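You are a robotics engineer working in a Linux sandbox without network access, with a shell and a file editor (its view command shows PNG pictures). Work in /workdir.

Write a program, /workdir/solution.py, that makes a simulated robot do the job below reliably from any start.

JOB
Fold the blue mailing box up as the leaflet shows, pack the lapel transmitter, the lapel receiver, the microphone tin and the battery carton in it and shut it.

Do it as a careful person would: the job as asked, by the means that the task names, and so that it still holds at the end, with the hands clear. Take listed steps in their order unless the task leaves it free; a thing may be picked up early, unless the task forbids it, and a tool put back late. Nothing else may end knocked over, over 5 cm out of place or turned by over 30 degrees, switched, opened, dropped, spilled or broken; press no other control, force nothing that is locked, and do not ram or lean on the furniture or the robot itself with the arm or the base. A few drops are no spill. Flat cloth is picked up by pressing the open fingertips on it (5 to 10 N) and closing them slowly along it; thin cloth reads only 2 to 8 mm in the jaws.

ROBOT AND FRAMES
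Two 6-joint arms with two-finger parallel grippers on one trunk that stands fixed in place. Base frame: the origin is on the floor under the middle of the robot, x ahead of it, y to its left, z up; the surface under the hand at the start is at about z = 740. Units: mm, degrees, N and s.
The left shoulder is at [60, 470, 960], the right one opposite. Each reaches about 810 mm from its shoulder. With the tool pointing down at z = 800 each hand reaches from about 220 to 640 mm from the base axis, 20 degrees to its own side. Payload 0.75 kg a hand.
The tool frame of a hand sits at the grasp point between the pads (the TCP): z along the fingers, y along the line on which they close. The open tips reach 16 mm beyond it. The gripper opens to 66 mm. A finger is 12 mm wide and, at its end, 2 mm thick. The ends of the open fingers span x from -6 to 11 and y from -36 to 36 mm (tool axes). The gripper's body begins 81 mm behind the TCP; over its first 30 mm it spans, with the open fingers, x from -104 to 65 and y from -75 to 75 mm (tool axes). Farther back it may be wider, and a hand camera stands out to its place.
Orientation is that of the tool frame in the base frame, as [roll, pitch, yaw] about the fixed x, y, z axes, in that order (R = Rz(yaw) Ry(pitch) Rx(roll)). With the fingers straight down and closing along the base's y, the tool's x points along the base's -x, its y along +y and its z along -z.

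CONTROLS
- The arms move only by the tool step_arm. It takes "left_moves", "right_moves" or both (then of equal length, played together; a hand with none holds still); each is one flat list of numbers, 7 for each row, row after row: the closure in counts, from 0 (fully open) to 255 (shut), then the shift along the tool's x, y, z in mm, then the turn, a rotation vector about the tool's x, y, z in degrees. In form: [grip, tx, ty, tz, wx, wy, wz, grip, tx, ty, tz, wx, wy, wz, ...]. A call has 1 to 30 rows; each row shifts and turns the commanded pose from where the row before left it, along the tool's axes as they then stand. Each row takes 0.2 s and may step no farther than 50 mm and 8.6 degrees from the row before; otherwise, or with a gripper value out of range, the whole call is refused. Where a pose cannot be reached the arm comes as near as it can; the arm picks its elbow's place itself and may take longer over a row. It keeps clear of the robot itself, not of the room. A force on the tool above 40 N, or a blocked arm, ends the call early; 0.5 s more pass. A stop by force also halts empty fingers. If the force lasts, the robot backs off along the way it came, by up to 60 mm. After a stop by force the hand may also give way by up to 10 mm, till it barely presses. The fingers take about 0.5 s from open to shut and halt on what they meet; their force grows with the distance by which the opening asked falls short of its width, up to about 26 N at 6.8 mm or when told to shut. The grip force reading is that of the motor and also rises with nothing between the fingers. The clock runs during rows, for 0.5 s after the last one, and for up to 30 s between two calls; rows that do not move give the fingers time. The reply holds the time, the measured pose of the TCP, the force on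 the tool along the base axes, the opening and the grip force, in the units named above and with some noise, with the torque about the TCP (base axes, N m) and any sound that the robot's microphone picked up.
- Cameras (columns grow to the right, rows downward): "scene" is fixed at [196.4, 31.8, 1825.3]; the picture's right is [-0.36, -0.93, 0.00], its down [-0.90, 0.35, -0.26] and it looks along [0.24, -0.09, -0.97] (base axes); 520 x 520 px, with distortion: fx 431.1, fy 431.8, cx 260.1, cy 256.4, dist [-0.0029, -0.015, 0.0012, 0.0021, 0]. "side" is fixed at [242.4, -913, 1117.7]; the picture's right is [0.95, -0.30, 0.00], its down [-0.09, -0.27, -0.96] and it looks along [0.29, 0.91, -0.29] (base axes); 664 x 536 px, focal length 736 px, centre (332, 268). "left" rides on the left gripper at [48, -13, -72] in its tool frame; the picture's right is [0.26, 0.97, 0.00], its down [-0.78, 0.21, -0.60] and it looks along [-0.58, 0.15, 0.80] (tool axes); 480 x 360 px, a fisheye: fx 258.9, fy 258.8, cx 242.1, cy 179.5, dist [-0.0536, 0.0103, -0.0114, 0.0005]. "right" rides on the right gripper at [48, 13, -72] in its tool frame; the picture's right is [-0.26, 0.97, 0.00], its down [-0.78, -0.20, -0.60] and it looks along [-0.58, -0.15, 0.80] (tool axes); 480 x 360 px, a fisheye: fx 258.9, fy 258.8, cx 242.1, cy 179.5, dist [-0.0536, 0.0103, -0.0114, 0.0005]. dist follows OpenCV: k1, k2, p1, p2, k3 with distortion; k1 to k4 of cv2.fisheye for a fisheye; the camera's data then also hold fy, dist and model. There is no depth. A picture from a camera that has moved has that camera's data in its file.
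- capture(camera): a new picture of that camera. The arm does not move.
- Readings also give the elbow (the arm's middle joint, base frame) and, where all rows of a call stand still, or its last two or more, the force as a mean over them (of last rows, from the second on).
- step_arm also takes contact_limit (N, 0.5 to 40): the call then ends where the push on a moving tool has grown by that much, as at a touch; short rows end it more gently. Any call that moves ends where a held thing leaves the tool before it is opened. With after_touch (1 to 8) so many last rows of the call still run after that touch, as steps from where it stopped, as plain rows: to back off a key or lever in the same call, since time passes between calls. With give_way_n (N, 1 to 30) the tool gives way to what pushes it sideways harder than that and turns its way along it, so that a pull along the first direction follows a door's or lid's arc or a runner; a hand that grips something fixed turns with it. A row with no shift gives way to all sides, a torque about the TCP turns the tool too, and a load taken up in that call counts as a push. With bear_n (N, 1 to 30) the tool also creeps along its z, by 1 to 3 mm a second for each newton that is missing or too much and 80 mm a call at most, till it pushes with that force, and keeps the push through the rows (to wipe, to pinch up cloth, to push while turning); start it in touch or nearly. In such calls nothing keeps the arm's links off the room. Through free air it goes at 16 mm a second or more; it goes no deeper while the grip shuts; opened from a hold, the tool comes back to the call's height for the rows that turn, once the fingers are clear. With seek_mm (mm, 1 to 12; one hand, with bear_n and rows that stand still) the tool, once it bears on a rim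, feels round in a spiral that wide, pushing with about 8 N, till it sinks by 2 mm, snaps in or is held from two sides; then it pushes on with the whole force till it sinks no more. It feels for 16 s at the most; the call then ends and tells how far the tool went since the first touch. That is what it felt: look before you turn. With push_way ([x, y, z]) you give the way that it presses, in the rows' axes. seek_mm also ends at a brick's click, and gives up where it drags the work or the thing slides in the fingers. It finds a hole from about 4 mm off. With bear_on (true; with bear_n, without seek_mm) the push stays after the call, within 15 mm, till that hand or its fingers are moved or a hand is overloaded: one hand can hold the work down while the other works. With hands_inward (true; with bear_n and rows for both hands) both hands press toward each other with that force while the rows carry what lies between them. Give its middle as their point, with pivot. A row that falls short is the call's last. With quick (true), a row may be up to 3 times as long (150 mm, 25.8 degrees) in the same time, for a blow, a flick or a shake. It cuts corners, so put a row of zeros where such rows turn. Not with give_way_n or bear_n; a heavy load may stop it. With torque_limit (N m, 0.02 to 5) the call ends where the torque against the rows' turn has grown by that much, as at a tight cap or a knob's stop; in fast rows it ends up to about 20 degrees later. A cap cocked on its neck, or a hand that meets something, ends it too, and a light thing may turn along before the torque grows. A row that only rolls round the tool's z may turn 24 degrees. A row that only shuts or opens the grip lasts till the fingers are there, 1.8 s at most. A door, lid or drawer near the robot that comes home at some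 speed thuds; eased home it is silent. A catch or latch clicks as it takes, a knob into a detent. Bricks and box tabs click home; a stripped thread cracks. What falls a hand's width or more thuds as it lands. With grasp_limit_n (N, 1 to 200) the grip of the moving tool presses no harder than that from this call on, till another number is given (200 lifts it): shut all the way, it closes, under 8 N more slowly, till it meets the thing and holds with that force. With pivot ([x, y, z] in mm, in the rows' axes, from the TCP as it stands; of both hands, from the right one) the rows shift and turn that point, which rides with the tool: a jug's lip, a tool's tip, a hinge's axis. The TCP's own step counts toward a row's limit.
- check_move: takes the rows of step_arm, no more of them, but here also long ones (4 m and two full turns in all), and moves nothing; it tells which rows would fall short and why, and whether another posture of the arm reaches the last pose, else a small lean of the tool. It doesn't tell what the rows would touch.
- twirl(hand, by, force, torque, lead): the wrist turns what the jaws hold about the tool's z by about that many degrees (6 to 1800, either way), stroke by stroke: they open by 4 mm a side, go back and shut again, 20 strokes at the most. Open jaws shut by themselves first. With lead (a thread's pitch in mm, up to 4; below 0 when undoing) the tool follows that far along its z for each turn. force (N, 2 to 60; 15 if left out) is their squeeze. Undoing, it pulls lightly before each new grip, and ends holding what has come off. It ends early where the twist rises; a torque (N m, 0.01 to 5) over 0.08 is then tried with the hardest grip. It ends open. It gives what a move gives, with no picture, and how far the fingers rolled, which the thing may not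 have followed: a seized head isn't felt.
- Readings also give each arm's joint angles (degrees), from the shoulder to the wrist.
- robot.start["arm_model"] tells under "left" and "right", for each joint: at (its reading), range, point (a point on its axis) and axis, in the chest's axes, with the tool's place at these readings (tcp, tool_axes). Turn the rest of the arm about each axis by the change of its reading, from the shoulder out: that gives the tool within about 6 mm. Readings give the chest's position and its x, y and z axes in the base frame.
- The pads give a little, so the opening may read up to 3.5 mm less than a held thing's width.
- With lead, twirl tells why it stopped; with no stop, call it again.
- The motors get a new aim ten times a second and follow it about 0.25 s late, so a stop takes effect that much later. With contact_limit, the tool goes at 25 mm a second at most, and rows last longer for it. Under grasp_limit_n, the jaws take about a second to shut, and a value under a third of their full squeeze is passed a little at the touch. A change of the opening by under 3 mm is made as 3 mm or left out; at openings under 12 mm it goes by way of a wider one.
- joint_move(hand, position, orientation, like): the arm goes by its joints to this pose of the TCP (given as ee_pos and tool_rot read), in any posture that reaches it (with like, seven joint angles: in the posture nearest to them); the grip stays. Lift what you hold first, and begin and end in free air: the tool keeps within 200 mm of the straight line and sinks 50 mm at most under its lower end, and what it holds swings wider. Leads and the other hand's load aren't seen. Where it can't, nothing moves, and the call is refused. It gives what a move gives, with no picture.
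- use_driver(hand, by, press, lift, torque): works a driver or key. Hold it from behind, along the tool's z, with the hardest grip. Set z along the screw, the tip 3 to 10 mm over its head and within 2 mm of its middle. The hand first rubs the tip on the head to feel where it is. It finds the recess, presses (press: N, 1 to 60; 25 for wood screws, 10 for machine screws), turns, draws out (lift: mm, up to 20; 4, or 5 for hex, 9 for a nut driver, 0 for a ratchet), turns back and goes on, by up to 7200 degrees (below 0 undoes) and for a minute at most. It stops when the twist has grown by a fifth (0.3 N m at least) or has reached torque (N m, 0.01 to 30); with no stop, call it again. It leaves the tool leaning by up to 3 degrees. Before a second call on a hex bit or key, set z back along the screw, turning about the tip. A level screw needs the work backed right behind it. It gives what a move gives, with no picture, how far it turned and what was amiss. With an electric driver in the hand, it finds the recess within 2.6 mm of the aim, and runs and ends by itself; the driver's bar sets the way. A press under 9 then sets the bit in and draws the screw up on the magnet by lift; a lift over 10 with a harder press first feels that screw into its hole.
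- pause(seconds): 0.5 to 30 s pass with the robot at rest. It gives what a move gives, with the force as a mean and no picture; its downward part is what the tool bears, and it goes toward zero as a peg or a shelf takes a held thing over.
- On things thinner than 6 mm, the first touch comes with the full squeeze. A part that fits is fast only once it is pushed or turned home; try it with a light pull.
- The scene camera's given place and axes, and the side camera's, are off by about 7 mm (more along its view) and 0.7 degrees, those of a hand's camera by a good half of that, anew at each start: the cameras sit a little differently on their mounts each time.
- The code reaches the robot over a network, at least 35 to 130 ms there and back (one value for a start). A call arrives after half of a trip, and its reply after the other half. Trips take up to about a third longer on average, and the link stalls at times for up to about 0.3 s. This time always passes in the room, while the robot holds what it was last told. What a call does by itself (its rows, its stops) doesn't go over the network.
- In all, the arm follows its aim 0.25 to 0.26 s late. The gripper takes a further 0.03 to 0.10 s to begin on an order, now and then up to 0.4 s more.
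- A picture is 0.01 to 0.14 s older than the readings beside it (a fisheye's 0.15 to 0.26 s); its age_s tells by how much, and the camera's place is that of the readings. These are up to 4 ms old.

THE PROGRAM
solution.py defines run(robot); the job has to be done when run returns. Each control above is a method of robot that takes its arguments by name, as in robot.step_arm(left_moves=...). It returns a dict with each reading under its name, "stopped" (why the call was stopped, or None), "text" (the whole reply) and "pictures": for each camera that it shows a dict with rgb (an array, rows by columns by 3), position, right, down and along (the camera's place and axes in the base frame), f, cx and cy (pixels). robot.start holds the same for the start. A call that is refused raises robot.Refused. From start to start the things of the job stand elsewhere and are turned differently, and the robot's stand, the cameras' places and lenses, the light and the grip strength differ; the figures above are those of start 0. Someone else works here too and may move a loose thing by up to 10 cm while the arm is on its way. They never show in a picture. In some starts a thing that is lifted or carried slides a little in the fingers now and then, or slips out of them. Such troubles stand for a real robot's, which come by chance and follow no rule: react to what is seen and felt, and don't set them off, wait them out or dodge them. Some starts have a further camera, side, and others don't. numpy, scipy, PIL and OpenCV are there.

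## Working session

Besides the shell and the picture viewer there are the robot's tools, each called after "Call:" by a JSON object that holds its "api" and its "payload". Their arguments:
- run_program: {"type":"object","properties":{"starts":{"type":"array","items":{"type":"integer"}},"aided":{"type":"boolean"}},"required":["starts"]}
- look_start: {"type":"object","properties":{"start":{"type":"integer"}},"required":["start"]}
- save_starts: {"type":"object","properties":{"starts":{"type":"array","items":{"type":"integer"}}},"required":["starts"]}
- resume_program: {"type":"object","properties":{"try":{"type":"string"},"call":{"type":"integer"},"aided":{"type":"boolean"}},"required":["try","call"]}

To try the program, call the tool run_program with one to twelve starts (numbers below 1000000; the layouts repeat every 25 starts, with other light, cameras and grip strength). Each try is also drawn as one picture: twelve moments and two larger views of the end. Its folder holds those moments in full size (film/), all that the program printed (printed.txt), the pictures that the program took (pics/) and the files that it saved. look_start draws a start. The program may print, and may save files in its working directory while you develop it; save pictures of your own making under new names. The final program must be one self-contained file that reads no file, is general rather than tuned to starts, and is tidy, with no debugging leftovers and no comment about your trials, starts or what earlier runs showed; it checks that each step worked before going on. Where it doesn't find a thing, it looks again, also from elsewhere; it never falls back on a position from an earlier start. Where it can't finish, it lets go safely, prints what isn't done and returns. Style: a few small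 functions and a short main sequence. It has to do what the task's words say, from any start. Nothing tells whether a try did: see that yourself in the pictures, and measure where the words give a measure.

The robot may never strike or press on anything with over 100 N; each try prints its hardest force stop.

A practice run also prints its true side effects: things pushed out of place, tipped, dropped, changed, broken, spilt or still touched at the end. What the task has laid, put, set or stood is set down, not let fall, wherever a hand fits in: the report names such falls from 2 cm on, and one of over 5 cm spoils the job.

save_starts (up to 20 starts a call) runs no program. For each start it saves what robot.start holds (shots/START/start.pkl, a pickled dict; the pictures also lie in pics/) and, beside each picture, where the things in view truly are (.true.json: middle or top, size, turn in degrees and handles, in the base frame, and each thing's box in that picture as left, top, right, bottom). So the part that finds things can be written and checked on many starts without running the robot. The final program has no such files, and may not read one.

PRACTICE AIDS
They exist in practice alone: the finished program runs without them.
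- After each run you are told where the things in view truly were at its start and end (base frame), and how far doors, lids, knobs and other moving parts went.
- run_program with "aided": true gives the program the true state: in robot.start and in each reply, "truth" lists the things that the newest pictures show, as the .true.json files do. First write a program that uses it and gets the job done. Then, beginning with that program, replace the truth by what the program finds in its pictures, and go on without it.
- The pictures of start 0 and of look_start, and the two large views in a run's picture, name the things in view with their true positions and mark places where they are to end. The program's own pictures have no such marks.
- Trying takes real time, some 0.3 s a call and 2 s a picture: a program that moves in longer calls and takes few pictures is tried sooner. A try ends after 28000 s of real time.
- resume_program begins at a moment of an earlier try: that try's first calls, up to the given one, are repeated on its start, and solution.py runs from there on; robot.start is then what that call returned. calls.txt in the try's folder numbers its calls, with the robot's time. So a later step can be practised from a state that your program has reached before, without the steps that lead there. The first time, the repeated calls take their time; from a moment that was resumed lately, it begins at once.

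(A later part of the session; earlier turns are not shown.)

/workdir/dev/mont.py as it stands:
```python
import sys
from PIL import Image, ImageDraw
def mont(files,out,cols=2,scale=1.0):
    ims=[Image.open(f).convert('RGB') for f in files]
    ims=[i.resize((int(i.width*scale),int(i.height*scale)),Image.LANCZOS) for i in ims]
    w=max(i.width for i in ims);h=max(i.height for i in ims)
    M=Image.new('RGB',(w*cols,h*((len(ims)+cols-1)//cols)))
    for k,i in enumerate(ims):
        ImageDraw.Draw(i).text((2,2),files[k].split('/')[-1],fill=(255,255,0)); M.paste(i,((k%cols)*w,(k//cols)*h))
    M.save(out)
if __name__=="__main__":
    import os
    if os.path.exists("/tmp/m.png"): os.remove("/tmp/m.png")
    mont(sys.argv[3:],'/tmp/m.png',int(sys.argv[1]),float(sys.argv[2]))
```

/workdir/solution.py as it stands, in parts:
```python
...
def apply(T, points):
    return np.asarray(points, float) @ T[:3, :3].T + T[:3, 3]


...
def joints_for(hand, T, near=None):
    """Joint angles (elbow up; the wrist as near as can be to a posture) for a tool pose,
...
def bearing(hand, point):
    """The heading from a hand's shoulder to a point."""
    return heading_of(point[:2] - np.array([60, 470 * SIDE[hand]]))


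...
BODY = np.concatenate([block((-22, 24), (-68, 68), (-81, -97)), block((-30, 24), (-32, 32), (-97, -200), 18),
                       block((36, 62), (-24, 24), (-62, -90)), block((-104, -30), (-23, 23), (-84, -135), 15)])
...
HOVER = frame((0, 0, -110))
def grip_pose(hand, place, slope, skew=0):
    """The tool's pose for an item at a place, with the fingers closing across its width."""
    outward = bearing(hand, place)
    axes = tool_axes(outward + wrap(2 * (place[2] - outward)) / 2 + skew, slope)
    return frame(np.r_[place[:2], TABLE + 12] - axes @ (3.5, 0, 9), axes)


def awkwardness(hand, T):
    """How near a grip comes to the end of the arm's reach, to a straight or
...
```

```bash
cd /workdir; cat dev/p0_core.py dev/p1_move.py dev/p7_main.py
```

```text
"""Folds the blue mailing box, packs the four parts of the microphone set in it and shuts it."""
import re
from contextlib import suppress
from itertools import product

import cv2
import numpy as np
from scipy.spatial.transform import Rotation

TABLE = 740.0
HANDS = ('left', 'right')
SIDE = {'left': 1, 'right': -1}
UP = np.array([0.0, 0.0, 1.0])


class Trouble(Exception):
    """A step did not go as it should."""


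# ---------------------------------------------------------------- geometry

def unit(v):
    v = np.asarray(v, float)
    return v / np.linalg.norm(v)


def rot(axis, degrees):
    return cv2.Rodrigues(unit(axis) * np.radians(degrees))[0]


def frame(position=(0, 0, 0), axes=None):
    T = np.eye(4)
    T[:3, 3] = position
    if axes is not None:
        T[:3, :3] = axes
    return T


def inverse(T):
    return frame(-T[:3, :3].T @ T[:3, 3], T[:3, :3].T)


def apply(T, points):
    return np.asarray(points, float) @ T[:3, :3].T + T[:3, 3]


def turn_about(point, axis, degrees):
    R = rot(axis, degrees)
    return frame(point - R @ np.asarray(point, float), R)


def twist(v):
    """The frame of a shift (mm) and a rotation vector (degrees)."""
    return frame(v[:3], cv2.Rodrigues(np.radians(v[3:6]))[0])


def untwist(T):
    return np.r_[T[:3, 3], np.degrees(Rotation.from_matrix(T[:3, :3]).as_rotvec())]


def blend(A, B, share):
    return A @ twist(untwist(inverse(A) @ B) * share)


def flat_pose(x, y, yaw):
    return frame((x, y, TABLE), rot(UP, yaw))


def heading_of(v):
    return np.degrees(np.arctan2(v[1], v[0]))


def wrap(degrees):
    return (degrees + 180) % 360 - 180


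def tool_axes(heading, slope, roll=0.0):
    """Fingers pointing towards a compass heading and down by a slope; at roll 0
    they close level, with the camera below and the bracket above them."""
    level = np.array([[0, 0, 1.0], [0, 1, 0], [-1, 0, 0]])
    return rot(UP, heading) @ rot((0, 1, 0), slope) @ level @ rot(UP, roll)


def aim(along, closing):
    """Tool axes with the fingers along one direction, closing as nearly as can be along another."""
    z = unit(along)
    y = unit(closing - z * np.dot(closing, z))
    return np.c_[np.cross(y, z), y, z]


def cos_sin(degrees):
    return np.cos(np.radians(degrees)), np.sin(np.radians(degrees))


# ---------------------------------------------------------------- cameras

def camera_pose(pic):
    u, _, vt = np.linalg.svd(np.array([pic['right'], pic['down'], pic['along']], float).T)
    return frame(pic['position'], u @ vt)


def project(pic, camera, points):
    c = apply(inverse(camera), points)
    d = pic.get('dist')
    if pic.get('model') == 'fisheye':
        r = np.hypot(c[..., 0], c[..., 1]) + 1e-9
        t = np.minimum(np.arctan2(r, c[..., 2]), 1.35)
        q = t * t
        s = t * (1 + q * (d[0] + q * (d[1] + q * (d[2] + q * d[3])))) / r
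        x, y = c[..., 0] * s, c[..., 1] * s
    else:
        z = np.maximum(c[..., 2], 1.0)
        x, y = c[..., 0] / z, c[..., 1] / z
        if d is not None:
            q = np.minimum(x * x + y * y, 1.5)
            k = 1 + q * (d[0] + q * (d[1] + q * d[4]))
            x, y = (x * k + 2 * d[2] * x * y + d[3] * (q + 2 * x * x),
                    y * k + d[2] * (q + 2 * y * y) + 2 * d[3] * x * y)
    return np.stack([pic['f'] * x + pic['cx'], pic.get('fy', pic['f']) * y + pic['cy']], -1)


def cast(points, eye, z):
    """Where points seem to lie on the level plane at height z, to an eye above them."""
    return (eye + (points - eye) * (eye[2] - z) / np.maximum(eye[2] - points[:, 2:], 1.0))[:, :2]


# ---------------------------------------------------------------- kinematics

UPPER_ARM, FOREARM, WRIST_TO_TCP = np.hypot(300, 60), 300.0, 199.7
ELBOW_SET = np.degrees(np.arctan2(60, 300))


def links(hand, q):
    """Frames of the six joints and of the tool, at these joint readings."""
    s = SIDE[hand]
    steps = (((60, 470 * s, 960), UP, -s * q[0]), ((0, 0, 0), (0, 1, 0), q[1]),
             ((60, 0, 300), (0, 1, 0), q[2] - 90), ((200, 0, 0), (1, 0, 0), -s * q[3]),
             ((100, 0, 0), (0, 1, 0), q[4]), ((WRIST_TO_TCP, 0, 0), (1, 0, 0), -s * q[5]))
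    T, out = np.eye(4), []
    for shift, axis, angle in steps:
        T = T @ frame(shift, rot(axis, angle))
        out.append(T)
    return out + [T @ frame(axes=tool_axes(0, 0))]


def joints_for(hand, T, near=None):
    """Joint angles (elbow up; the wrist as near as can be to a posture) for a tool pose,
    and the reach to spare in mm."""
    s = SIDE[hand]
    w = T[:3, 3] - WRIST_TO_TCP * T[:3, 2] - (60, 470 * s, 960)
    heading, out, span = heading_of(w), np.hypot(w[0], w[1]), np.linalg.norm(w)
    spare = UPPER_ARM + FOREARM - span
    at_shoulder = np.degrees(np.arccos(np.clip((UPPER_ARM**2 + span**2 - FOREARM**2) / (2 * UPPER_ARM * span), -1, 1)))
    at_elbow = np.degrees(np.arccos(np.clip((UPPER_ARM**2 + FOREARM**2 - span**2) / (2 * UPPER_ARM * FOREARM), -1, 1)))
    lean = 90 - np.degrees(np.arctan2(w[2], out)) - at_shoulder - ELBOW_SET
    bend = 180 - at_elbow + ELBOW_SET
    M = (rot(UP, heading) @ rot((0, 1, 0), lean + bend - 90)).T @ T[:3, :3] @ tool_axes(0, 0).T
    pitch = np.degrees(np.arccos(np.clip(M[0, 0], -1, 1)))
    roll = np.degrees(np.arctan2(M[1, 0], -M[2, 0]))
    spin = np.degrees(np.arctan2(M[0, 1], M[0, 2]))
    if abs(wrap(-s * roll - (0 if near is None else near[3]))) > (120 if near is None else 90):
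        roll, pitch, spin = wrap(roll + 180), -pitch, wrap(spin + 180)
    return np.array([-s * heading, lean, bend, -s * roll, pitch, -s * spin]), spare


def bearing(hand, point):
    """The heading from a hand's shoulder to a point."""
    return heading_of(point[:2] - np.array([60, 470 * SIDE[hand]]))


def block(x, y, z, spacing=12.0):
    """Points on the surface of a block with these spans."""
    axes = [np.linspace(a, b, max(2, int(abs(b - a) / spacing) + 2)) for a, b in (x, y, z)]
    grid = np.stack(np.meshgrid(*axes, indexing='ij'), -1).reshape(-1, 3)
    return grid[np.any((grid == grid.min(0)) | (grid == grid.max(0)), axis=1)]


FINGER_PROFILE = np.array([[15, -1, 8, 1.2], [0, -6, 11, 7], [-25, -12, 15, 16], [-42, -15, 21, 23],
                           [-50, -16, 24, 26], [-81, -18, 23, 26]], float)


def finger_points():
    """The surface of the finger on the +y side, shut: its section at each z is given by FINGER_PROFILE."""
    points = []
    for z in np.r_[15:-50:-4, -50:-82:-8]:
        x0, x1, thick = (np.interp(-z, -FINGER_PROFILE[:, 0], FINGER_PROFILE[:, k]) for k in (1, 2, 3))
        points.append(block((x0, x1), (0, thick), (z, z), 7.0))
    return np.unique(np.concatenate(points), axis=0)


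FINGER = finger_points()
BODY = np.concatenate([block((-22, 24), (-68, 68), (-81, -97)), block((-30, 24), (-32, 32), (-97, -200), 18),
                       block((36, 62), (-24, 24), (-62, -90)), block((-104, -30), (-23, 23), (-84, -135), 15)])


def hand_points(width):
    return np.concatenate([FINGER + (0, width / 2, 0), (FINGER + (0, width / 2, 0)) * (1, -1, 1), BODY])


def arm_balls(hand, q):
    """Centres of balls (some 40 mm in radius) that fill the arm from the shoulder to the wrist."""
    frames = links(hand, q)
    shoulder, elbow, wrist = (frames[k][:3, 3] for k in (1, 2, 4))
    return np.concatenate([np.linspace(shoulder, elbow, 8), np.linspace(elbow, wrist, 9), [apply(frames[5], (-150, 0, 0))]])


# ---------------------------------------------------------------- the box

CARD = 2.6
HALF_W, HALF_D, WALL = 101.5, 81.5, 53.0


def rectangle(x0, x1, y0, y1):
    return [(x0, y0), (x1, y0), (x1, y1), (x0, y1)]


def symmetric(half):
    return half + [(-x, y) for x, y in reversed(half)]


def blank_panels():
    """Each panel: its parent, a point and the axis of its crease, and its outline on the flat blank.
    The box's x runs along the front wall and its y towards the lid."""
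    panels = {
        'base': (None, None, None, rectangle(-HALF_W, HALF_W, -HALF_D, HALF_D)),
        'front': ('base', (0, -81.5), (-1, 0), rectangle(-100.5, 100.5, -134.7, -81.5)),
        'rim': ('front', (0, -134.7), (-1, 0), rectangle(-98.5, 98.5, -141.5, -134.7)),
        'inner': ('rim', (0, -141.5), (-1, 0), symmetric(
            [(98, -141.5), (95, -192.6), (73, -192.6), (72, -195.5), (40, -195.5), (39, -192.6)])),
        'back': ('base', (0, 81.5), (1, 0), rectangle(-100.5, 100.5, 81.5, 134.5)),
        'lid': ('back', (0, 134.5), (1, 0), rectangle(-96, 96, 134.5, 287.5)),
        'flap': ('lid', (0, 287.5), (1, 0), symmetric([(92, 287.5), (80, 332)]))}
    wing = [(96, 138.5), (110, 146.5), (122, 159), (141, 190.5), (141, 263), (96, 280)]
    ear = [(103.5, 78.5), (152.7, 78.5), (152.7, 119), (142.5, 137.5), (103.5, 137.5)]
    for s, mark in ((1, '+'), (-1, '-')):
        panels['side' + mark] = ('base', (s * HALF_W, 0), (0, -s), rectangle(s * HALF_W, s * 154.5, -78.5, 78.5))
        panels['wing' + mark] = ('lid', (s * 96, 0), (0, -s), [(s * x, y) for x, y in wing])
        for e, end in ((1, 'back'), (-1, 'front')):
            panels[end + ' ear' + mark] = ('side' + mark, (0, e * 78.5), (e, 0), [(s * x, e * y) for x, y in ear])
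    return panels


PANELS = blank_panels()


def panel_frames(folds):
    """Where each panel of the blank gets to with the creases folded by these angles."""
    out = {}
    for name, (parent, point, axis, _) in PANELS.items():
        out[name] = np.eye(4) if parent is None else out[parent] @ turn_about(
            np.r_[point, CARD / 2], np.r_[axis, 0], folds.get(name, 0.0))
    return out


class Box:
    """What is known of the box. Its frame has x away from the robot and y towards
    the lid, so it is a mirrored frame where the lid lies to the right."""

    def __init__(self, place, mirror):
        self.place, self.mirror, self.folds = np.array(place, float), mirror, {}
        self.lid_hand, self.front_hand = HANDS[::mirror]

    def pose(self, place=None):
        return flat_pose(*(self.place if place is None else place)) @ np.diag([1, self.mirror, 1, 1])

    def mark(self, point, axes, tip, push=(0, 0, 0), width=None):
        """Puts a point of the tool (tip) at a point of the box."""
        B = self.pose()
        R = B[:3, :3] @ axes
        return Mark(frame(apply(B, point) - R @ np.asarray(tip, float), R * (1, self.mirror, 1)), B[:3, :3] @ push, width)

    def outlines(self, eye, folds, place=None):
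        """The panels as they cover the table, to an eye."""
        return [cast(apply(self.pose(place) @ T, [(x, y, CARD) for x, y in PANELS[name][3]]), eye, TABLE)
                for name, T in panel_frames(folds).items()]


# ---------------------------------------------------------------- motion

LINK_MASSES = ((1, 0.79, (20, 0, 210)), (2, 0.32, (105, 0, 0)), (3, 0.41, (50, 0, 0)),
               (4, 0.115, (46, 0, 10)), (5, 0.85, (75, 0, 20)))


def joint_axes(hand, frames):
    s = -SIDE[hand]
    return np.array([T[:3, :3] @ a for T, a in zip(
        frames, ((0, 0, s), (0, 1, 0), (0, 1, 0), (s, 0, 0), (0, 1, 0), (s, 0, 0)))])


def weight_torques(hand, q):
    frames = links(hand, q)
    axes, out = joint_axes(hand, frames), np.zeros(6)
    for link, mass, centre in LINK_MASSES:
        arms = (apply(frames[link], centre) - np.array([T[:3, 3] for T in frames[:link + 1]])) / 1000
        out[:link + 1] += np.sum(axes[:link + 1] * np.cross(arms, (0, 0, -9.81 * mass)), axis=1)
    return out


def force_torques(hand, q, force):
    frames = links(hand, q)
    arms = (frames[-1][:3, 3] - np.array([T[:3, 3] for T in frames[:6]])) / 1000
    return np.sum(joint_axes(hand, frames) * np.cross(arms, force), axis=1)


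def correction(hand, q, errors):
    """From where a tool is read to where it is, given the joints' offsets and the shoulder's shift."""
    return frame(errors[6:9]) @ links(hand, q + errors[:6])[-1] @ inverse(links(hand, q)[-1])


OPEN = 66.0
SAG = np.array([0, 0.155, 0.07, 0.2, 0.22, 0])
GIVE = np.array([0.5, 0.33, 0.25, 0.8, 0.6, 0])
DRAG = np.array([0.32, 0.16, 0.37, 0.18, 0.09, 0.38])
DRAG_BY_LOAD = np.array([0, 0.067, 0.017, 0.06, 0.03, 0])


class Arm:
    """One arm: its calibration, the pose it was told and the pose that is meant by it."""

    def __init__(self, hand, start):
        self.hand, self.errors = hand, np.zeros(9)
        self.width = OPEN
        self.restart(start)

    def restart(self, reply):
        self.posture = self.strained = self.angles(reply) + self.errors[:6]
        self.meant, self.push, self.way = self.pose(reply), np.zeros(3), np.zeros(6)
        self.go_slack(reply)

    def go_slack(self, reply):
        """After a stop, the robot aims the arm so that it stays where it is."""
        q = self.angles(reply)
        self.told, self.adrift = links(self.hand, q - SAG * weight_torques(self.hand, q))[-1], True

    def angles(self, reply):
        return np.delete(reply[self.hand + '_joint angles'], 2)

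    def reading(self, reply):
        axes = Rotation.from_euler('xyz', reply[self.hand + '_tool_rot'], degrees=True).as_matrix()
        return frame(reply[self.hand + '_ee_pos'], axes)

    def pose(self, reply):
        return correction(self.hand, self.angles(reply), self.errors) @ self.reading(reply)

    def joints(self, T, near=None):
        return joints_for(self.hand, frame(-self.errors[6:9]) @ T, near)[0]

    def tool(self, q):
        return frame(self.errors[6:9]) @ links(self.hand, q)[-1]

    def order_for(self, T, push):
        """The pose to tell the arm so that, with its errors, sag and friction, it truly
        gets to T and pushes there with that force."""
        q = self.joints(T, self.posture)
        weight, effort = weight_torques(self.hand, q), force_torques(self.hand, q, push)
        strained = q + GIVE * effort
        self.way = np.clip(self.way + wrap(strained - self.strained) / 0.15, -1, 1)
        self.meant, self.posture, self.strained, self.push = T, q, strained, push
        lead = self.way * (DRAG + DRAG_BY_LOAD * np.abs(weight - effort)) - SAG * weight
        return links(self.hand, strained - self.errors[:6] + lead)[-1]


class Mark:
    """A point of a hand's path: the tool's pose, its push there and the opening (None: as before)."""

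    def __init__(self, pose, push=(0, 0, 0), width=None):
        self.pose, self.push, self.width = pose, np.asarray(push, float), width

    def shifted(self, shift):
        return Mark(frame(shift) @ self.pose, width=self.width)


class Arms:
    """Both arms: turns paths of true poses into rows."""

    def __init__(self, robot):
        self.robot, self.last = robot, robot.start
        self.arm = {h: Arm(h, robot.start) for h in HANDS}
        self.camera_errors = {'left': np.zeros(15), 'right': np.zeros(15), 'scene': np.zeros(6)}
        self.surveys, self.wood, self.clicks, self.holder = [], {}, 0, None

    def pose(self, hand):
        return self.arm[hand].pose(self.last)

    def here(self, hand):
        arm = self.arm[hand]
        return Mark(arm.meant, arm.push, arm.width)

    def lag(self, hand):
        """From where a hand is meant to be to where it is."""
        return (self.pose(hand) - self.arm[hand].meant)[:3, 3]

    def width(self, hand):
        return self.last[hand + '_width']

    def wait(self, seconds):
        self.last = self.robot.pause(seconds=seconds)

    def send(self, orders, **options):
        """Plays one call's worth of orders. Gives the reason if it was stopped."""
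        moves = {}
        for h, steps in orders.items():
            arm, rows = self.arm[h], []
            for T, width in steps:
                rows += [np.clip(255 * (1 - width / OPEN), 0, 255), *untwist(inverse(arm.told) @ T)]
                arm.told, arm.adrift = T, True
            moves[h + '_moves'] = [float(v) for v in rows]
        self.last = self.robot.step_arm(**moves, **options)
        self.clicks += self.last.get('heard', '').count('click')
        if self.last['stopped']:
            for arm in self.arm.values():
                arm.go_slack(self.last)
        return self.last['stopped'] or ('a pose was out of reach' if 'hand out of reach' in self.last['text'] else None)

    def play(self, orders, step=48, patience=4, **options):
        """Plays lists of orders. Both arms go slack at a stop, which also comes when a panel slips from
        between the fingers or snaps. So they ease back to their orders and go on, unless it recurs."""
        standing = {h: (arm.told, arm.width) for h, arm in self.arm.items()}
        orders = self.within_row_limits(orders, step)
        while any(orders.values()):
            stop, done = self.send({h: o[:30] for h, o in orders.items()}, **options), 30
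            if stop:
                patience -= 1 if 'left the tool' in stop else 3
                if patience < 0 or not self.last['stopped']:
                    for h in HANDS if self.last['stopped'] else orders:
                        self.arm[h].restart(self.last)
                    raise Trouble(stop)
                done = int((re.findall(r'row (\d+)', stop) or [30])[0])
                self.play({h: orders[h][:done][-1:] if h in orders else [standing[h]] for h in HANDS}, 12, patience)
            orders = {h: o[done:] for h, o in orders.items()}

    def find_aim(self, hand):
        """Rows count from the arm's aim, so their errors add up: this tells it a new aim outright."""
        arm = self.arm[hand]
        arm.told, arm.adrift = arm.order_for(arm.meant, np.zeros(3)), False
        self.last = self.robot.joint_move(
            hand=hand, position=arm.told[:3, 3].tolist(), like=self.last[hand + '_joint angles'],
            orientation=Rotation.from_matrix(arm.told[:3, :3]).as_euler('xyz', degrees=True).tolist())

    def move(self, paths, step=20.0, turn=6.0, rest=0, **options):
        """Moves the hands through their lists of marks, together."""
        paths = {h: [p] if isinstance(p, Mark) else p for h, p in paths.items()}
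        orders = {h: [] for h in paths}
        for i in range(max(len(p) for p in paths.values())):
            legs = {h: (self.here(h), p[min(i, len(p) - 1)]) for h, p in paths.items()}
            n = max(rows_between(a, b, step, turn) for a, b in legs.values())
            for h, (a, b) in legs.items():
                self.arm[h].width = a.width if b.width is None else b.width
                for t in np.arange(1, n + 1) / n:
                    order = self.arm[h].order_for(blend(a.pose, b.pose, t), a.push + (b.push - a.push) * t)
                    orders[h].append((order, a.width + (self.arm[h].width - a.width) * t))
        self.play({h: o + o[-1:] * rest for h, o in orders.items()}, **options)

    def insist(self, hand, most):
        """Pushes harder, up to a force, where the hand has been held back from its mark."""
        here = self.here(hand)
        push = here.push - 0.55 * self.lag(hand)
        self.move({hand: Mark(here.pose, push * min(1.0, most / np.linalg.norm(push)))}, rest=2)

    def travel(self, goals, clear=TABLE + 110, **options):
        """A long move by the joints, with the TCP kept above a height on the way."""
        paths = {}
        for h, goal in goals.items():
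            arm = self.arm[h]
            ends = [frame((0, 0, max(0, clear - T[2, 3]))) @ T for T in (arm.meant, goal.pose)]
            a, b = arm.joints(ends[0], arm.posture), arm.joints(ends[1])
            way = [arm.tool(a + (b - a) * t) for t in np.linspace(0, 1, 9)]
            paths[h] = [Mark(frame((0, 0, max(0, clear - T[2, 3]))) @ T, width=goal.width if i else None)
                        for i, T in enumerate(way)] + [goal]
        self.move(paths, step=40, turn=8, **options)

    def within_row_limits(self, orders, step):
        out = {h: [(self.arm[h].told, None)] for h in orders}
        for steps in zip(*orders.values()):
            legs = {h: (out[h][-1][0], T, width) for h, (T, width) in zip(orders, steps)}
            n = max(rows_between(Mark(a), Mark(b), step, 8.3) for a, b, _ in legs.values())
            for h, (a, b, width) in legs.items():
                out[h] += [(blend(a, b, k / n), width) for k in range(1, n + 1)]
        return {h: o[1:] for h, o in out.items()}


def rows_between(a, b, step, turn):
    gap = untwist(inverse(a.pose) @ b.pose)
    return int(max(np.linalg.norm(gap[:3]) / step, np.linalg.norm(gap[3:]) / turn, np.linalg.norm(b.push - a.push) / 6)) + 1


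PARKED = {h: Mark(frame((250, 460 * SIDE[h], 950), tool_axes(0, 90))) for h in HANDS}


def park(arms, *hands):
    moving = {h: PARKED[h] for h in hands or HANDS if not np.allclose(arms.arm[h].meant, PARKED[h].pose, atol=0.01)}
    if moving:
        arms.travel(moving)
    for h in hands or HANDS:
        if arms.arm[h].adrift:
            arms.find_aim(h)


def let_go(arms, hand, height=70):
    here = arms.here(hand)
    arms.move({hand: [here.shifted((0, 0, 0)), here.shifted((0, 0, height))]}, step=15)


def retreat(arms):
    """Eases the hands off whatever they touch and parks them, last the one that holds the box down."""
    for hand in sorted(HANDS, key=lambda h: h == arms.holder):
        for _ in range(3):
            with suppress(Trouble, arms.robot.Refused):
                loose = Mark(arms.pose(hand), width=min(OPEN, arms.width(hand) + 16 * (arms.width(hand) > 1.5)))
                arms.move({hand: [loose] * 3 + [loose.shifted(max(0, TABLE + 130 - loose.pose[2, 3]) * UP)]}, step=10, grasp_limit_n=200)
                park(arms, hand)
                break


# ---------------------------------------------------------------- the job

def attempt(arms, step, *arguments):
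    """Runs a step, and after any trouble gets the hands clear and tries it again."""
    for tries_left in range(5, -1, -1):
        try:
            return step(arms, *arguments)
        except (Trouble, arms.robot.Refused) as trouble:
            retreat(arms)
            if not tries_left:
                raise Trouble(trouble)
            print('Trying again: %s.' % trouble)


def survey_work_place(arms, box):
    bring(arms, box, 390, -80)
    survey(arms, box)


def plan(box, items):
    """The steps of the job: what each is for, the function that does it, and its arguments."""
    return ([('survey the blank', survey, box)] +
            [('make room for folding', clear_away, box, item, items) for item in items] +
            [('survey the work place', survey_work_place, box)] +
            [('raise the sides', raise_side, box, s) for s in (1, -1)] +
            [('turn the ears in', turn_ears, box, e) for e in (-1, 1)] +
            [('roll the front wall in and lock its tabs', roll_front, box), ('fold the back wall up', raise_back, box)] +
            [("fold the lid's wings", raise_wing, box, s) for s in (1, -1)] +
            [("fold the lid's flap", raise_flap, box), ('set the box ready for packing', bring_between_hands, box)] +
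            [('pack the ' + item.name, pack, box, item, items) for item in items] +
            [('shut the lid', shut, box)])


def run(robot):
    arms, steps = Arms(robot), [('the whole job',)]
    try:
        steps = plan(attempt(arms, find_blank), microphone_set())
        while steps:
            attempt(arms, *steps[0][1:])
            steps.pop(0)
    except Trouble as trouble:
        print('Stopped: %s. Not done: %s.' % (trouble, ', '.join(dict.fromkeys(step[0] for step in steps))))
```

```bash
cd /workdir; cat runs/136_start178/calls.txt | sed -n 35,110p | cut -c1-200; python3 dev/mont.py 3 1.0 runs/136_start178/pics/{000_scene,049_scene,067_scene,051_right,057_right}.png
```

```text
35 70.0 s step_arm
36 70.7 s joint_move
37 71.5 s joint_move
38 71.5 s capture
39 72.5 s capture
40 75.5 s step_arm
41 75.6 s capture
42 78.2 s step_arm
43 78.9 s joint_move
44 83.6 s step_arm
45 83.6 s capture
46 86.5 s step_arm
47 87.9 s step_arm
48 90.5 s step_arm
49 91.2 s joint_move
50 94.6 s step_arm
51 98.8 s step_arm
52 99.5 s joint_move
53 99.6 s capture
54 101.9 s step_arm
55 104.5 s step_arm
56 105.2 s joint_move
57 106.6 s step_arm
58 109.2 s step_arm
59 109.9 s joint_move
60 110.0 s capture
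61 112.3 s step_arm
62 114.9 s step_arm
63 115.6 s joint_move
64 117.0 s step_arm
65 119.5 s step_arm
66 120.3 s joint_move
67 120.4 s capture
68 122.7 s step_arm
69 125.3 s step_arm
70 126.0 s joint_move
71 127.4 s step_arm
72 129.9 s step_arm
73 130.7 s joint_move
74 130.8 s capture
75 133.1 s step_arm
76 135.6 s step_arm
77 136.4 s joint_move
78 137.7 s step_arm
79 140.3 s step_arm
80 141.0 s joint_move
81 141.1 s capture
82 143.4 s step_arm
83 146.0 s step_arm
84 146.7 s joint_move
85 148.1 s step_arm
86 150.6 s step_arm
87 151.4 s joint_move
```

View /tmp/m.png

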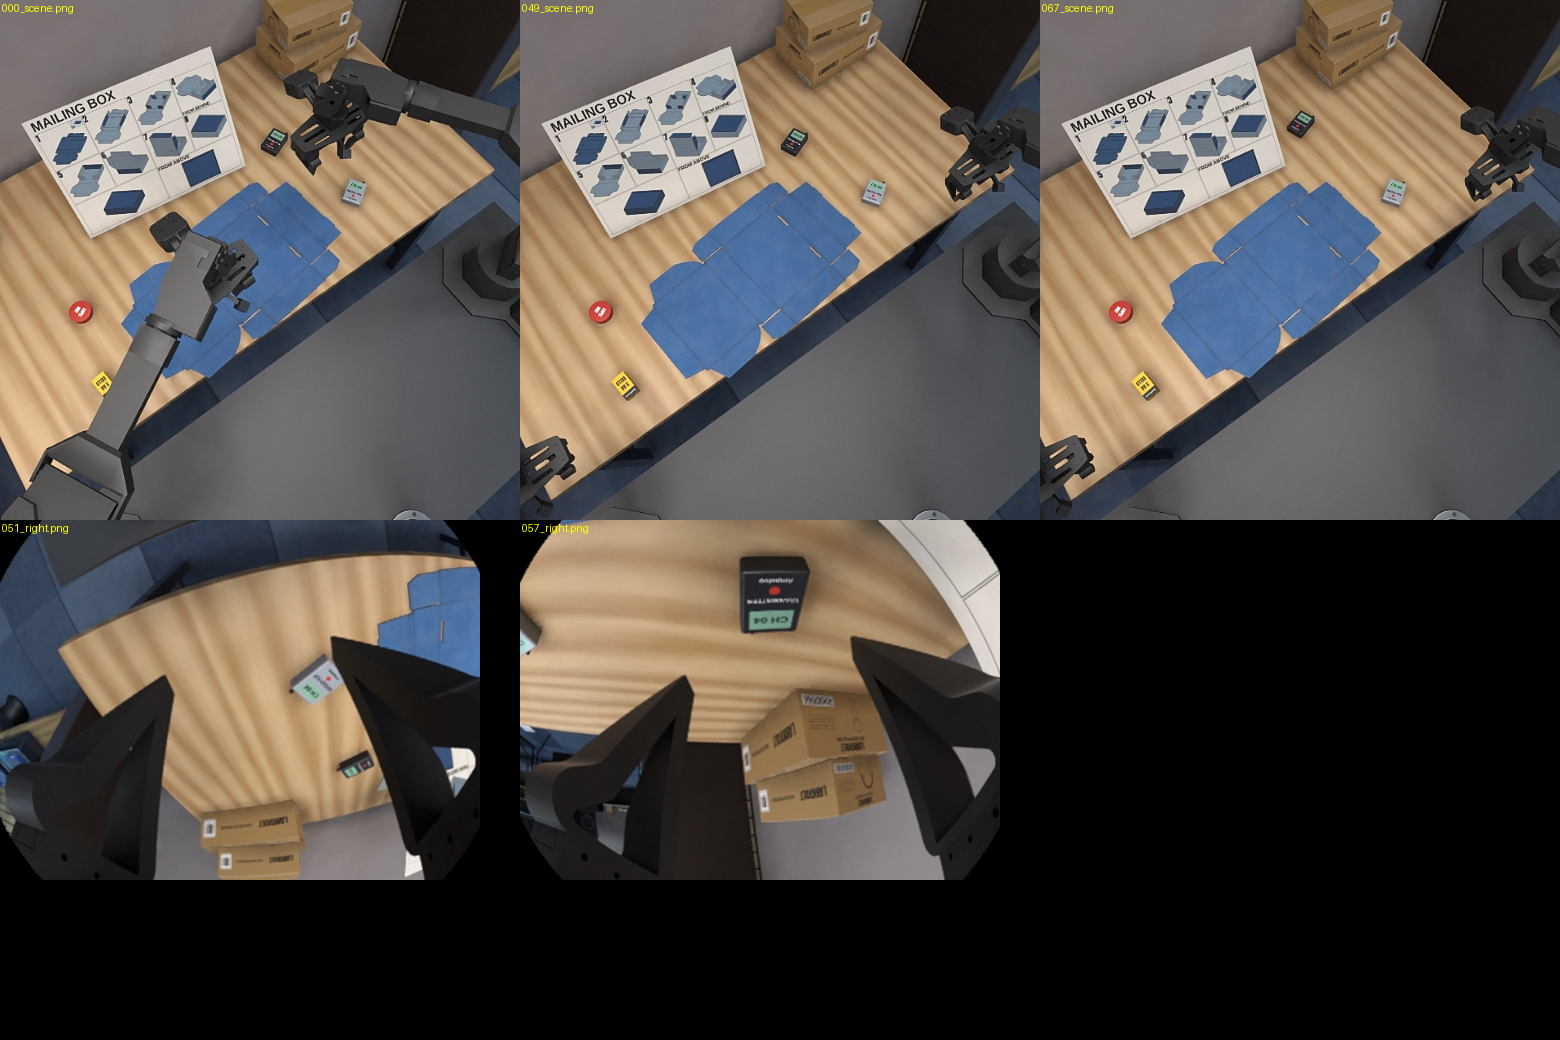

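```bash
cd /workdir; ls runs/136_start178/film; cat > /tmp/t178.py <<'E'
import sys
exec(open('/workdir/solution.py').read())
for place in ([642,-336,19],[707,-340,19],[707,-340,-20],[707,-340,45],[707,-340,80],[740,-340,19],[707,-200,19]):
    place=np.array(place,float)
    print('place',place, 'bearing',bearing('right',place))
    for slope in (30,35,40,45,50,60,70,80):
        T=grip_pose('right',place,slope,0)
        q,sp=joints_for('right',T); o,spo=joints_for('right',T@HOVER)
        body=apply(T,BODY)
        print('  ',slope,q.round(),round(sp),o.round(),round(spo),'minz',body[:,2].min().round(), 'maxx',body[:,0].max().round(), awkwardness('right',T))
E
python3 /tmp/t178.py
```

```text
00_0s.png
01_7s.png
02_23s.png
03_44s.png
04_66s.png
05_72s.png
06_78s.png
07_99s.png
08_110s.png
09_127s.png
10_138s.png
11_151s.png
place [ 642. -336.   19.] bearing 12.965853852810076
   30 [ 10.  48. 100. -15. -29.   9.] 174 [  8.  30. 126. -16. -37.   8.] 277 minz 737.0 maxx 624.0 inf
   35 [ 11.  47.  99. -19. -21.  13.] 168 [  8.  28. 123. -20. -26.  12.] 265 minz 745.0 maxx 636.0 inf
   40 [ 11.  46.  96. -28. -13.  22.] 159 [  9.  26. 119. -29. -16.  21.] 248 minz 753.0 maxx 647.0 inf
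   45 [ 11.  45.  93. -58.  -7.  52.] 149 [   9.   25.  114.  119.    8. -126.] 229 minz 761.0 maxx 659.0 inf
   50 [ 11.  45.  90.  46.   7. -51.] 137 [ 10.  25. 109.  43.   9. -49.] 207 minz 769.0 maxx 671.0 inf
   60 [ 12.  47.  81.  10.  22. -15.] 109 [ 11.  28.  96.   9.  27. -15.] 158 minz 784.0 maxx 694.0 12.935970424128186
   70 [12. 51. 69.  4. 40. -9.] 76 [12. 34. 80.  3. 46. -9.] 105 minz 799.0 maxx 715.0 32.72728020195029
   80 [13. 58. 54.  1. 58. -7.] 41 [12. 44. 58.  1. 67. -7.] 50 minz 812.0 maxx 734.0 50.53632951605391
place [ 707. -340.   19.] bearing 11.36101339318784
   30 [  9.  55.  82. -28. -19.  22.] 112 [  6.  36. 111. -24. -28.  15.] 213 minz 737.0 maxx 689.0 inf
   35 [  9.  55.  80. -43. -12.  36.] 106 [  6.  34. 107. -33. -19.  24.] 201 minz 745.0 maxx 701.0 inf
   40 [   9.   54.   77.   96.    8. -102.] 97 [  7.  33. 103. -57. -11.  49.] 185 minz 753.0 maxx 712.0 inf
   45 [  9.  54.  73.  42.  10. -48.] 86 [  8.  33.  98.  62.   9. -70.] 165 minz 761.0 maxx 724.0 inf
   50 [  9.  55.  69.  21.  18. -27.] 74 [  8.  34.  92.  26.  16. -34.] 144 minz 769.0 maxx 736.0 0
   60 [ 10.  59.  56.   8.  35. -14.] 46 [  9.  39.  77.   9.  36. -16.] 96 minz 784.0 maxx 759.0 16.351849027078117
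   70 [ 10.  68.  35.   3.  57. -10.] 13 [ 10.  48.  55.   4.  58. -10.] 43 minz 799.0 maxx 780.0 inf
   80 [11. 79. 11.  1. 80. -8.] -22 [11. 69. 11.  1. 90. -8.] -12 minz 812.0 maxx 799.0 inf
place [ 707. -340.  -20.] bearing 11.36101339318784
   30 [ 22.  60.  71. -95.  35. 120.] 81 [ 30.  43.  95. -97.  42. 130.] 155 minz 737.0 maxx 690.0 6.471300449487913
   35 [ 21.  59.  69. -83.  33. 109.] 76 [ 28.  41.  93. -87.  38. 119.] 146 minz 745.0 maxx 701.0 3.8642350918157007
   40 [ 20.  59.  67. -70.  32.  95.] 69 [ 27.  40.  89. -74.  36. 105.] 135 minz 753.0 maxx 713.0 2.6902011183086785
   45 [ 19.  59.  63. -56.  33.  81.] 62 [ 25.  40.  85. -60.  36.  90.] 122 minz 761.0 maxx 725.0 3.0925794523904386
   50 [ 18.  60.  59. -43.  36.  69.] 52 [ 24.  40.  80. -46.  38.  75.] 106 minz 769.0 maxx 736.0 5.261552091703365
   60 [ 17.  63.  47. -24.  47.  50.] 30 [ 20.  44.  66. -25.  49.  54.] 69 minz 784.0 maxx 759.0 29.363159155459712
   70 [ 15.  74.  23. -12.  67.  38.] 3 [ 17.  53.  45. -13.  66.  40.] 26 minz 799.0 maxx 780.0 inf
   80 [13. 79. 11. -5. 81. 33.] -26 [14. 69. 11. -6. 91. 33.] -19 minz 812.0 maxx 799.0 inf
place [ 707. -340.   45.] bearing 11.36101339318784
   30 [   0.   61.   69.   92.   37. -118.] 76 [  -8.   44.   93.   93.   44. -128.] 146 minz 737.0 maxx 709.0 8.893064448069566
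   35 [   1.   60.   68.   81.   35. -107.] 71 [  -7.   42.   90.   83.   40. -117.] 139 minz 745.0 maxx 713.0 6.251986197922875
   40 [  2.  60.  65.  68.  34. -95.] 65 [  -5.   41.   87.   71.   38. -104.] 128 minz 753.0 maxx 722.0 5.036323790584163
   45 [  3.  60.  62.  55.  35. -82.] 58 [ -3.  41.  83.  59.  38. -91.] 115 minz 761.0 maxx 731.0 5.392501022880424
   50 [  4.  61.  58.  43.  38. -70.] 49 [ -1.  41.  78.  46.  40. -77.] 100 minz 769.0 maxx 739.0 7.517983334323375
   60 [  6.  64.  46.  25.  49. -52.] 27 [  2.  45.  65.  26.  51. -56.] 65 minz 784.0 maxx 756.0 28.845564449619204
   70 [  8.  76.  19.  13.  69. -40.] 1 [  6.  54.  43.  14.  68. -43.] 24 minz 799.0 maxx 772.0 inf
   80 [ 10.  79.  11.   6.  82. -36.] -27 [  9.  69.  11.   6.  92. -36.] -21 minz 812.0 maxx 787.0 inf
place [ 707. -340.   80.] bearing 11.36101339318784
   30 [ -4.  88.  11.  61.  80. -95.] -20 [-13.  83.  11.  60.  91. -95.] -11 minz 737.0 maxx 763.0 inf
   35 [ -3.  87.  11.  56.  80. -93.] -19 [-12.  81.  11.  55.  90. -93.] -9 minz 745.0 maxx 764.0 inf
   40 [ -2.  85.  11.  50.  80. -90.] -18 [-10.  79.  11.  50.  90. -90.] -9 minz 753.0 maxx 765.0 inf
   45 [ -1.  84.  11.  45.  80. -88.] -19 [ -8.  77.  11.  45.  90. -88.] -9 minz 761.0 maxx 766.0 inf
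   50 [  0.  83.  11.  40.  80. -85.] -20 [ -6.  75.  11.  40.  90. -85.] -11 minz 769.0 maxx 767.0 inf
   60 [  3.  81.  11.  30.  82. -80.] -25 [ -2.  72.  11.  30.  92. -80.] -18 minz 784.0 maxx 770.0 inf
   70 [  6.  80.  11.  19.  84. -76.] -32 [  2.  70.  11.  20.  94. -76.] -30 minz 799.0 maxx 773.0 inf
   80 [  9.  79.  11.   9.  87. -72.] -43 [  7.  69.  11.  10.  96. -72.] -46 minz 812.0 maxx 776.0 inf
place [ 740. -340.   19.] bearing 10.823011226207099
   30 [  8.  60.  71. -42. -14.  35.] 80 [  6.  40. 102. -29. -24.  20.] 181 minz 737.0 maxx 722.0 inf
   35 [   8.   60.   68.  106.    9. -112.] 73 [  6.  38.  99. -43. -16.  35.] 168 minz 745.0 maxx 734.0 inf
   40 [  8.  60.  65.  54.  10. -60.] 64 [   6.   38.   94.   98.   10. -106.] 152 minz 753.0 maxx 745.0 inf
   45 [  9.  61.  60.  26.  17. -33.] 54 [  7.  38.  89.  44.  12. -52.] 133 minz 761.0 maxx 757.0 inf
   50 [  9.  62.  54.  15.  25. -22.] 42 [  7.  39.  82.  21.  21. -29.] 111 minz 769.0 maxx 769.0 12.666797813580985
   60 [  9.  69.  35.   7.  46. -13.] 13 [  8.  45.  64.   8.  41. -15.] 63 minz 784.0 maxx 792.0 inf
   70 [ 10.  80.  11.   3.  69. -10.] -19 [  9.  59.  33.   4.  68. -10.] 11 minz 799.0 maxx 813.0 inf
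   80 [10. 79. 11.  2. 80. -9.] -54 [10. 69. 11.  2. 90. -9.] -44 minz 812.0 maxx 832.0 inf
place [ 707. -200.   19.] bearing 22.651297784207312
   30 [ 24.  61.  68.  24. -11. -21.] 74 [ 25.  41. 101.  14. -22. -10.] 176 minz 737.0 maxx 689.0 inf
   35 [  24.   61.   66. -110.    4.  113.] 67 [ 25.  39.  97.  23. -12. -19.] 163 minz 745.0 maxx 701.0 inf
   40 [ 24.  61.  62. -27.   8.  29.] 57 [  25.   39.   93. -104.    4.  107.] 146 minz 753.0 maxx 712.0 inf
   45 [ 24.  62.  57. -11.  17.  14.] 47 [ 24.  39.  87. -22.  10.  26.] 127 minz 761.0 maxx 724.0 inf
   50 [23. 64. 50. -7. 26.  9.] 34 [ 24.  40.  80. -10.  20.  13.] 105 minz 769.0 maxx 736.0 18.47244305646275
   60 [23. 74. 27. -3. 50.  5.] 5 [24. 47. 61. -3. 42.  7.] 56 minz 784.0 maxx 759.0 inf
   70 [23. 80. 11. -1. 69.  4.] -27 [23. 64. 23. -2. 73.  4.] 3 minz 799.0 maxx 780.0 inf
   80 [23. 79. 11. -1. 80.  4.] -62 [23. 69. 11. -1. 89.  4.] -52 minz 812.0 maxx 799.0 inf
```

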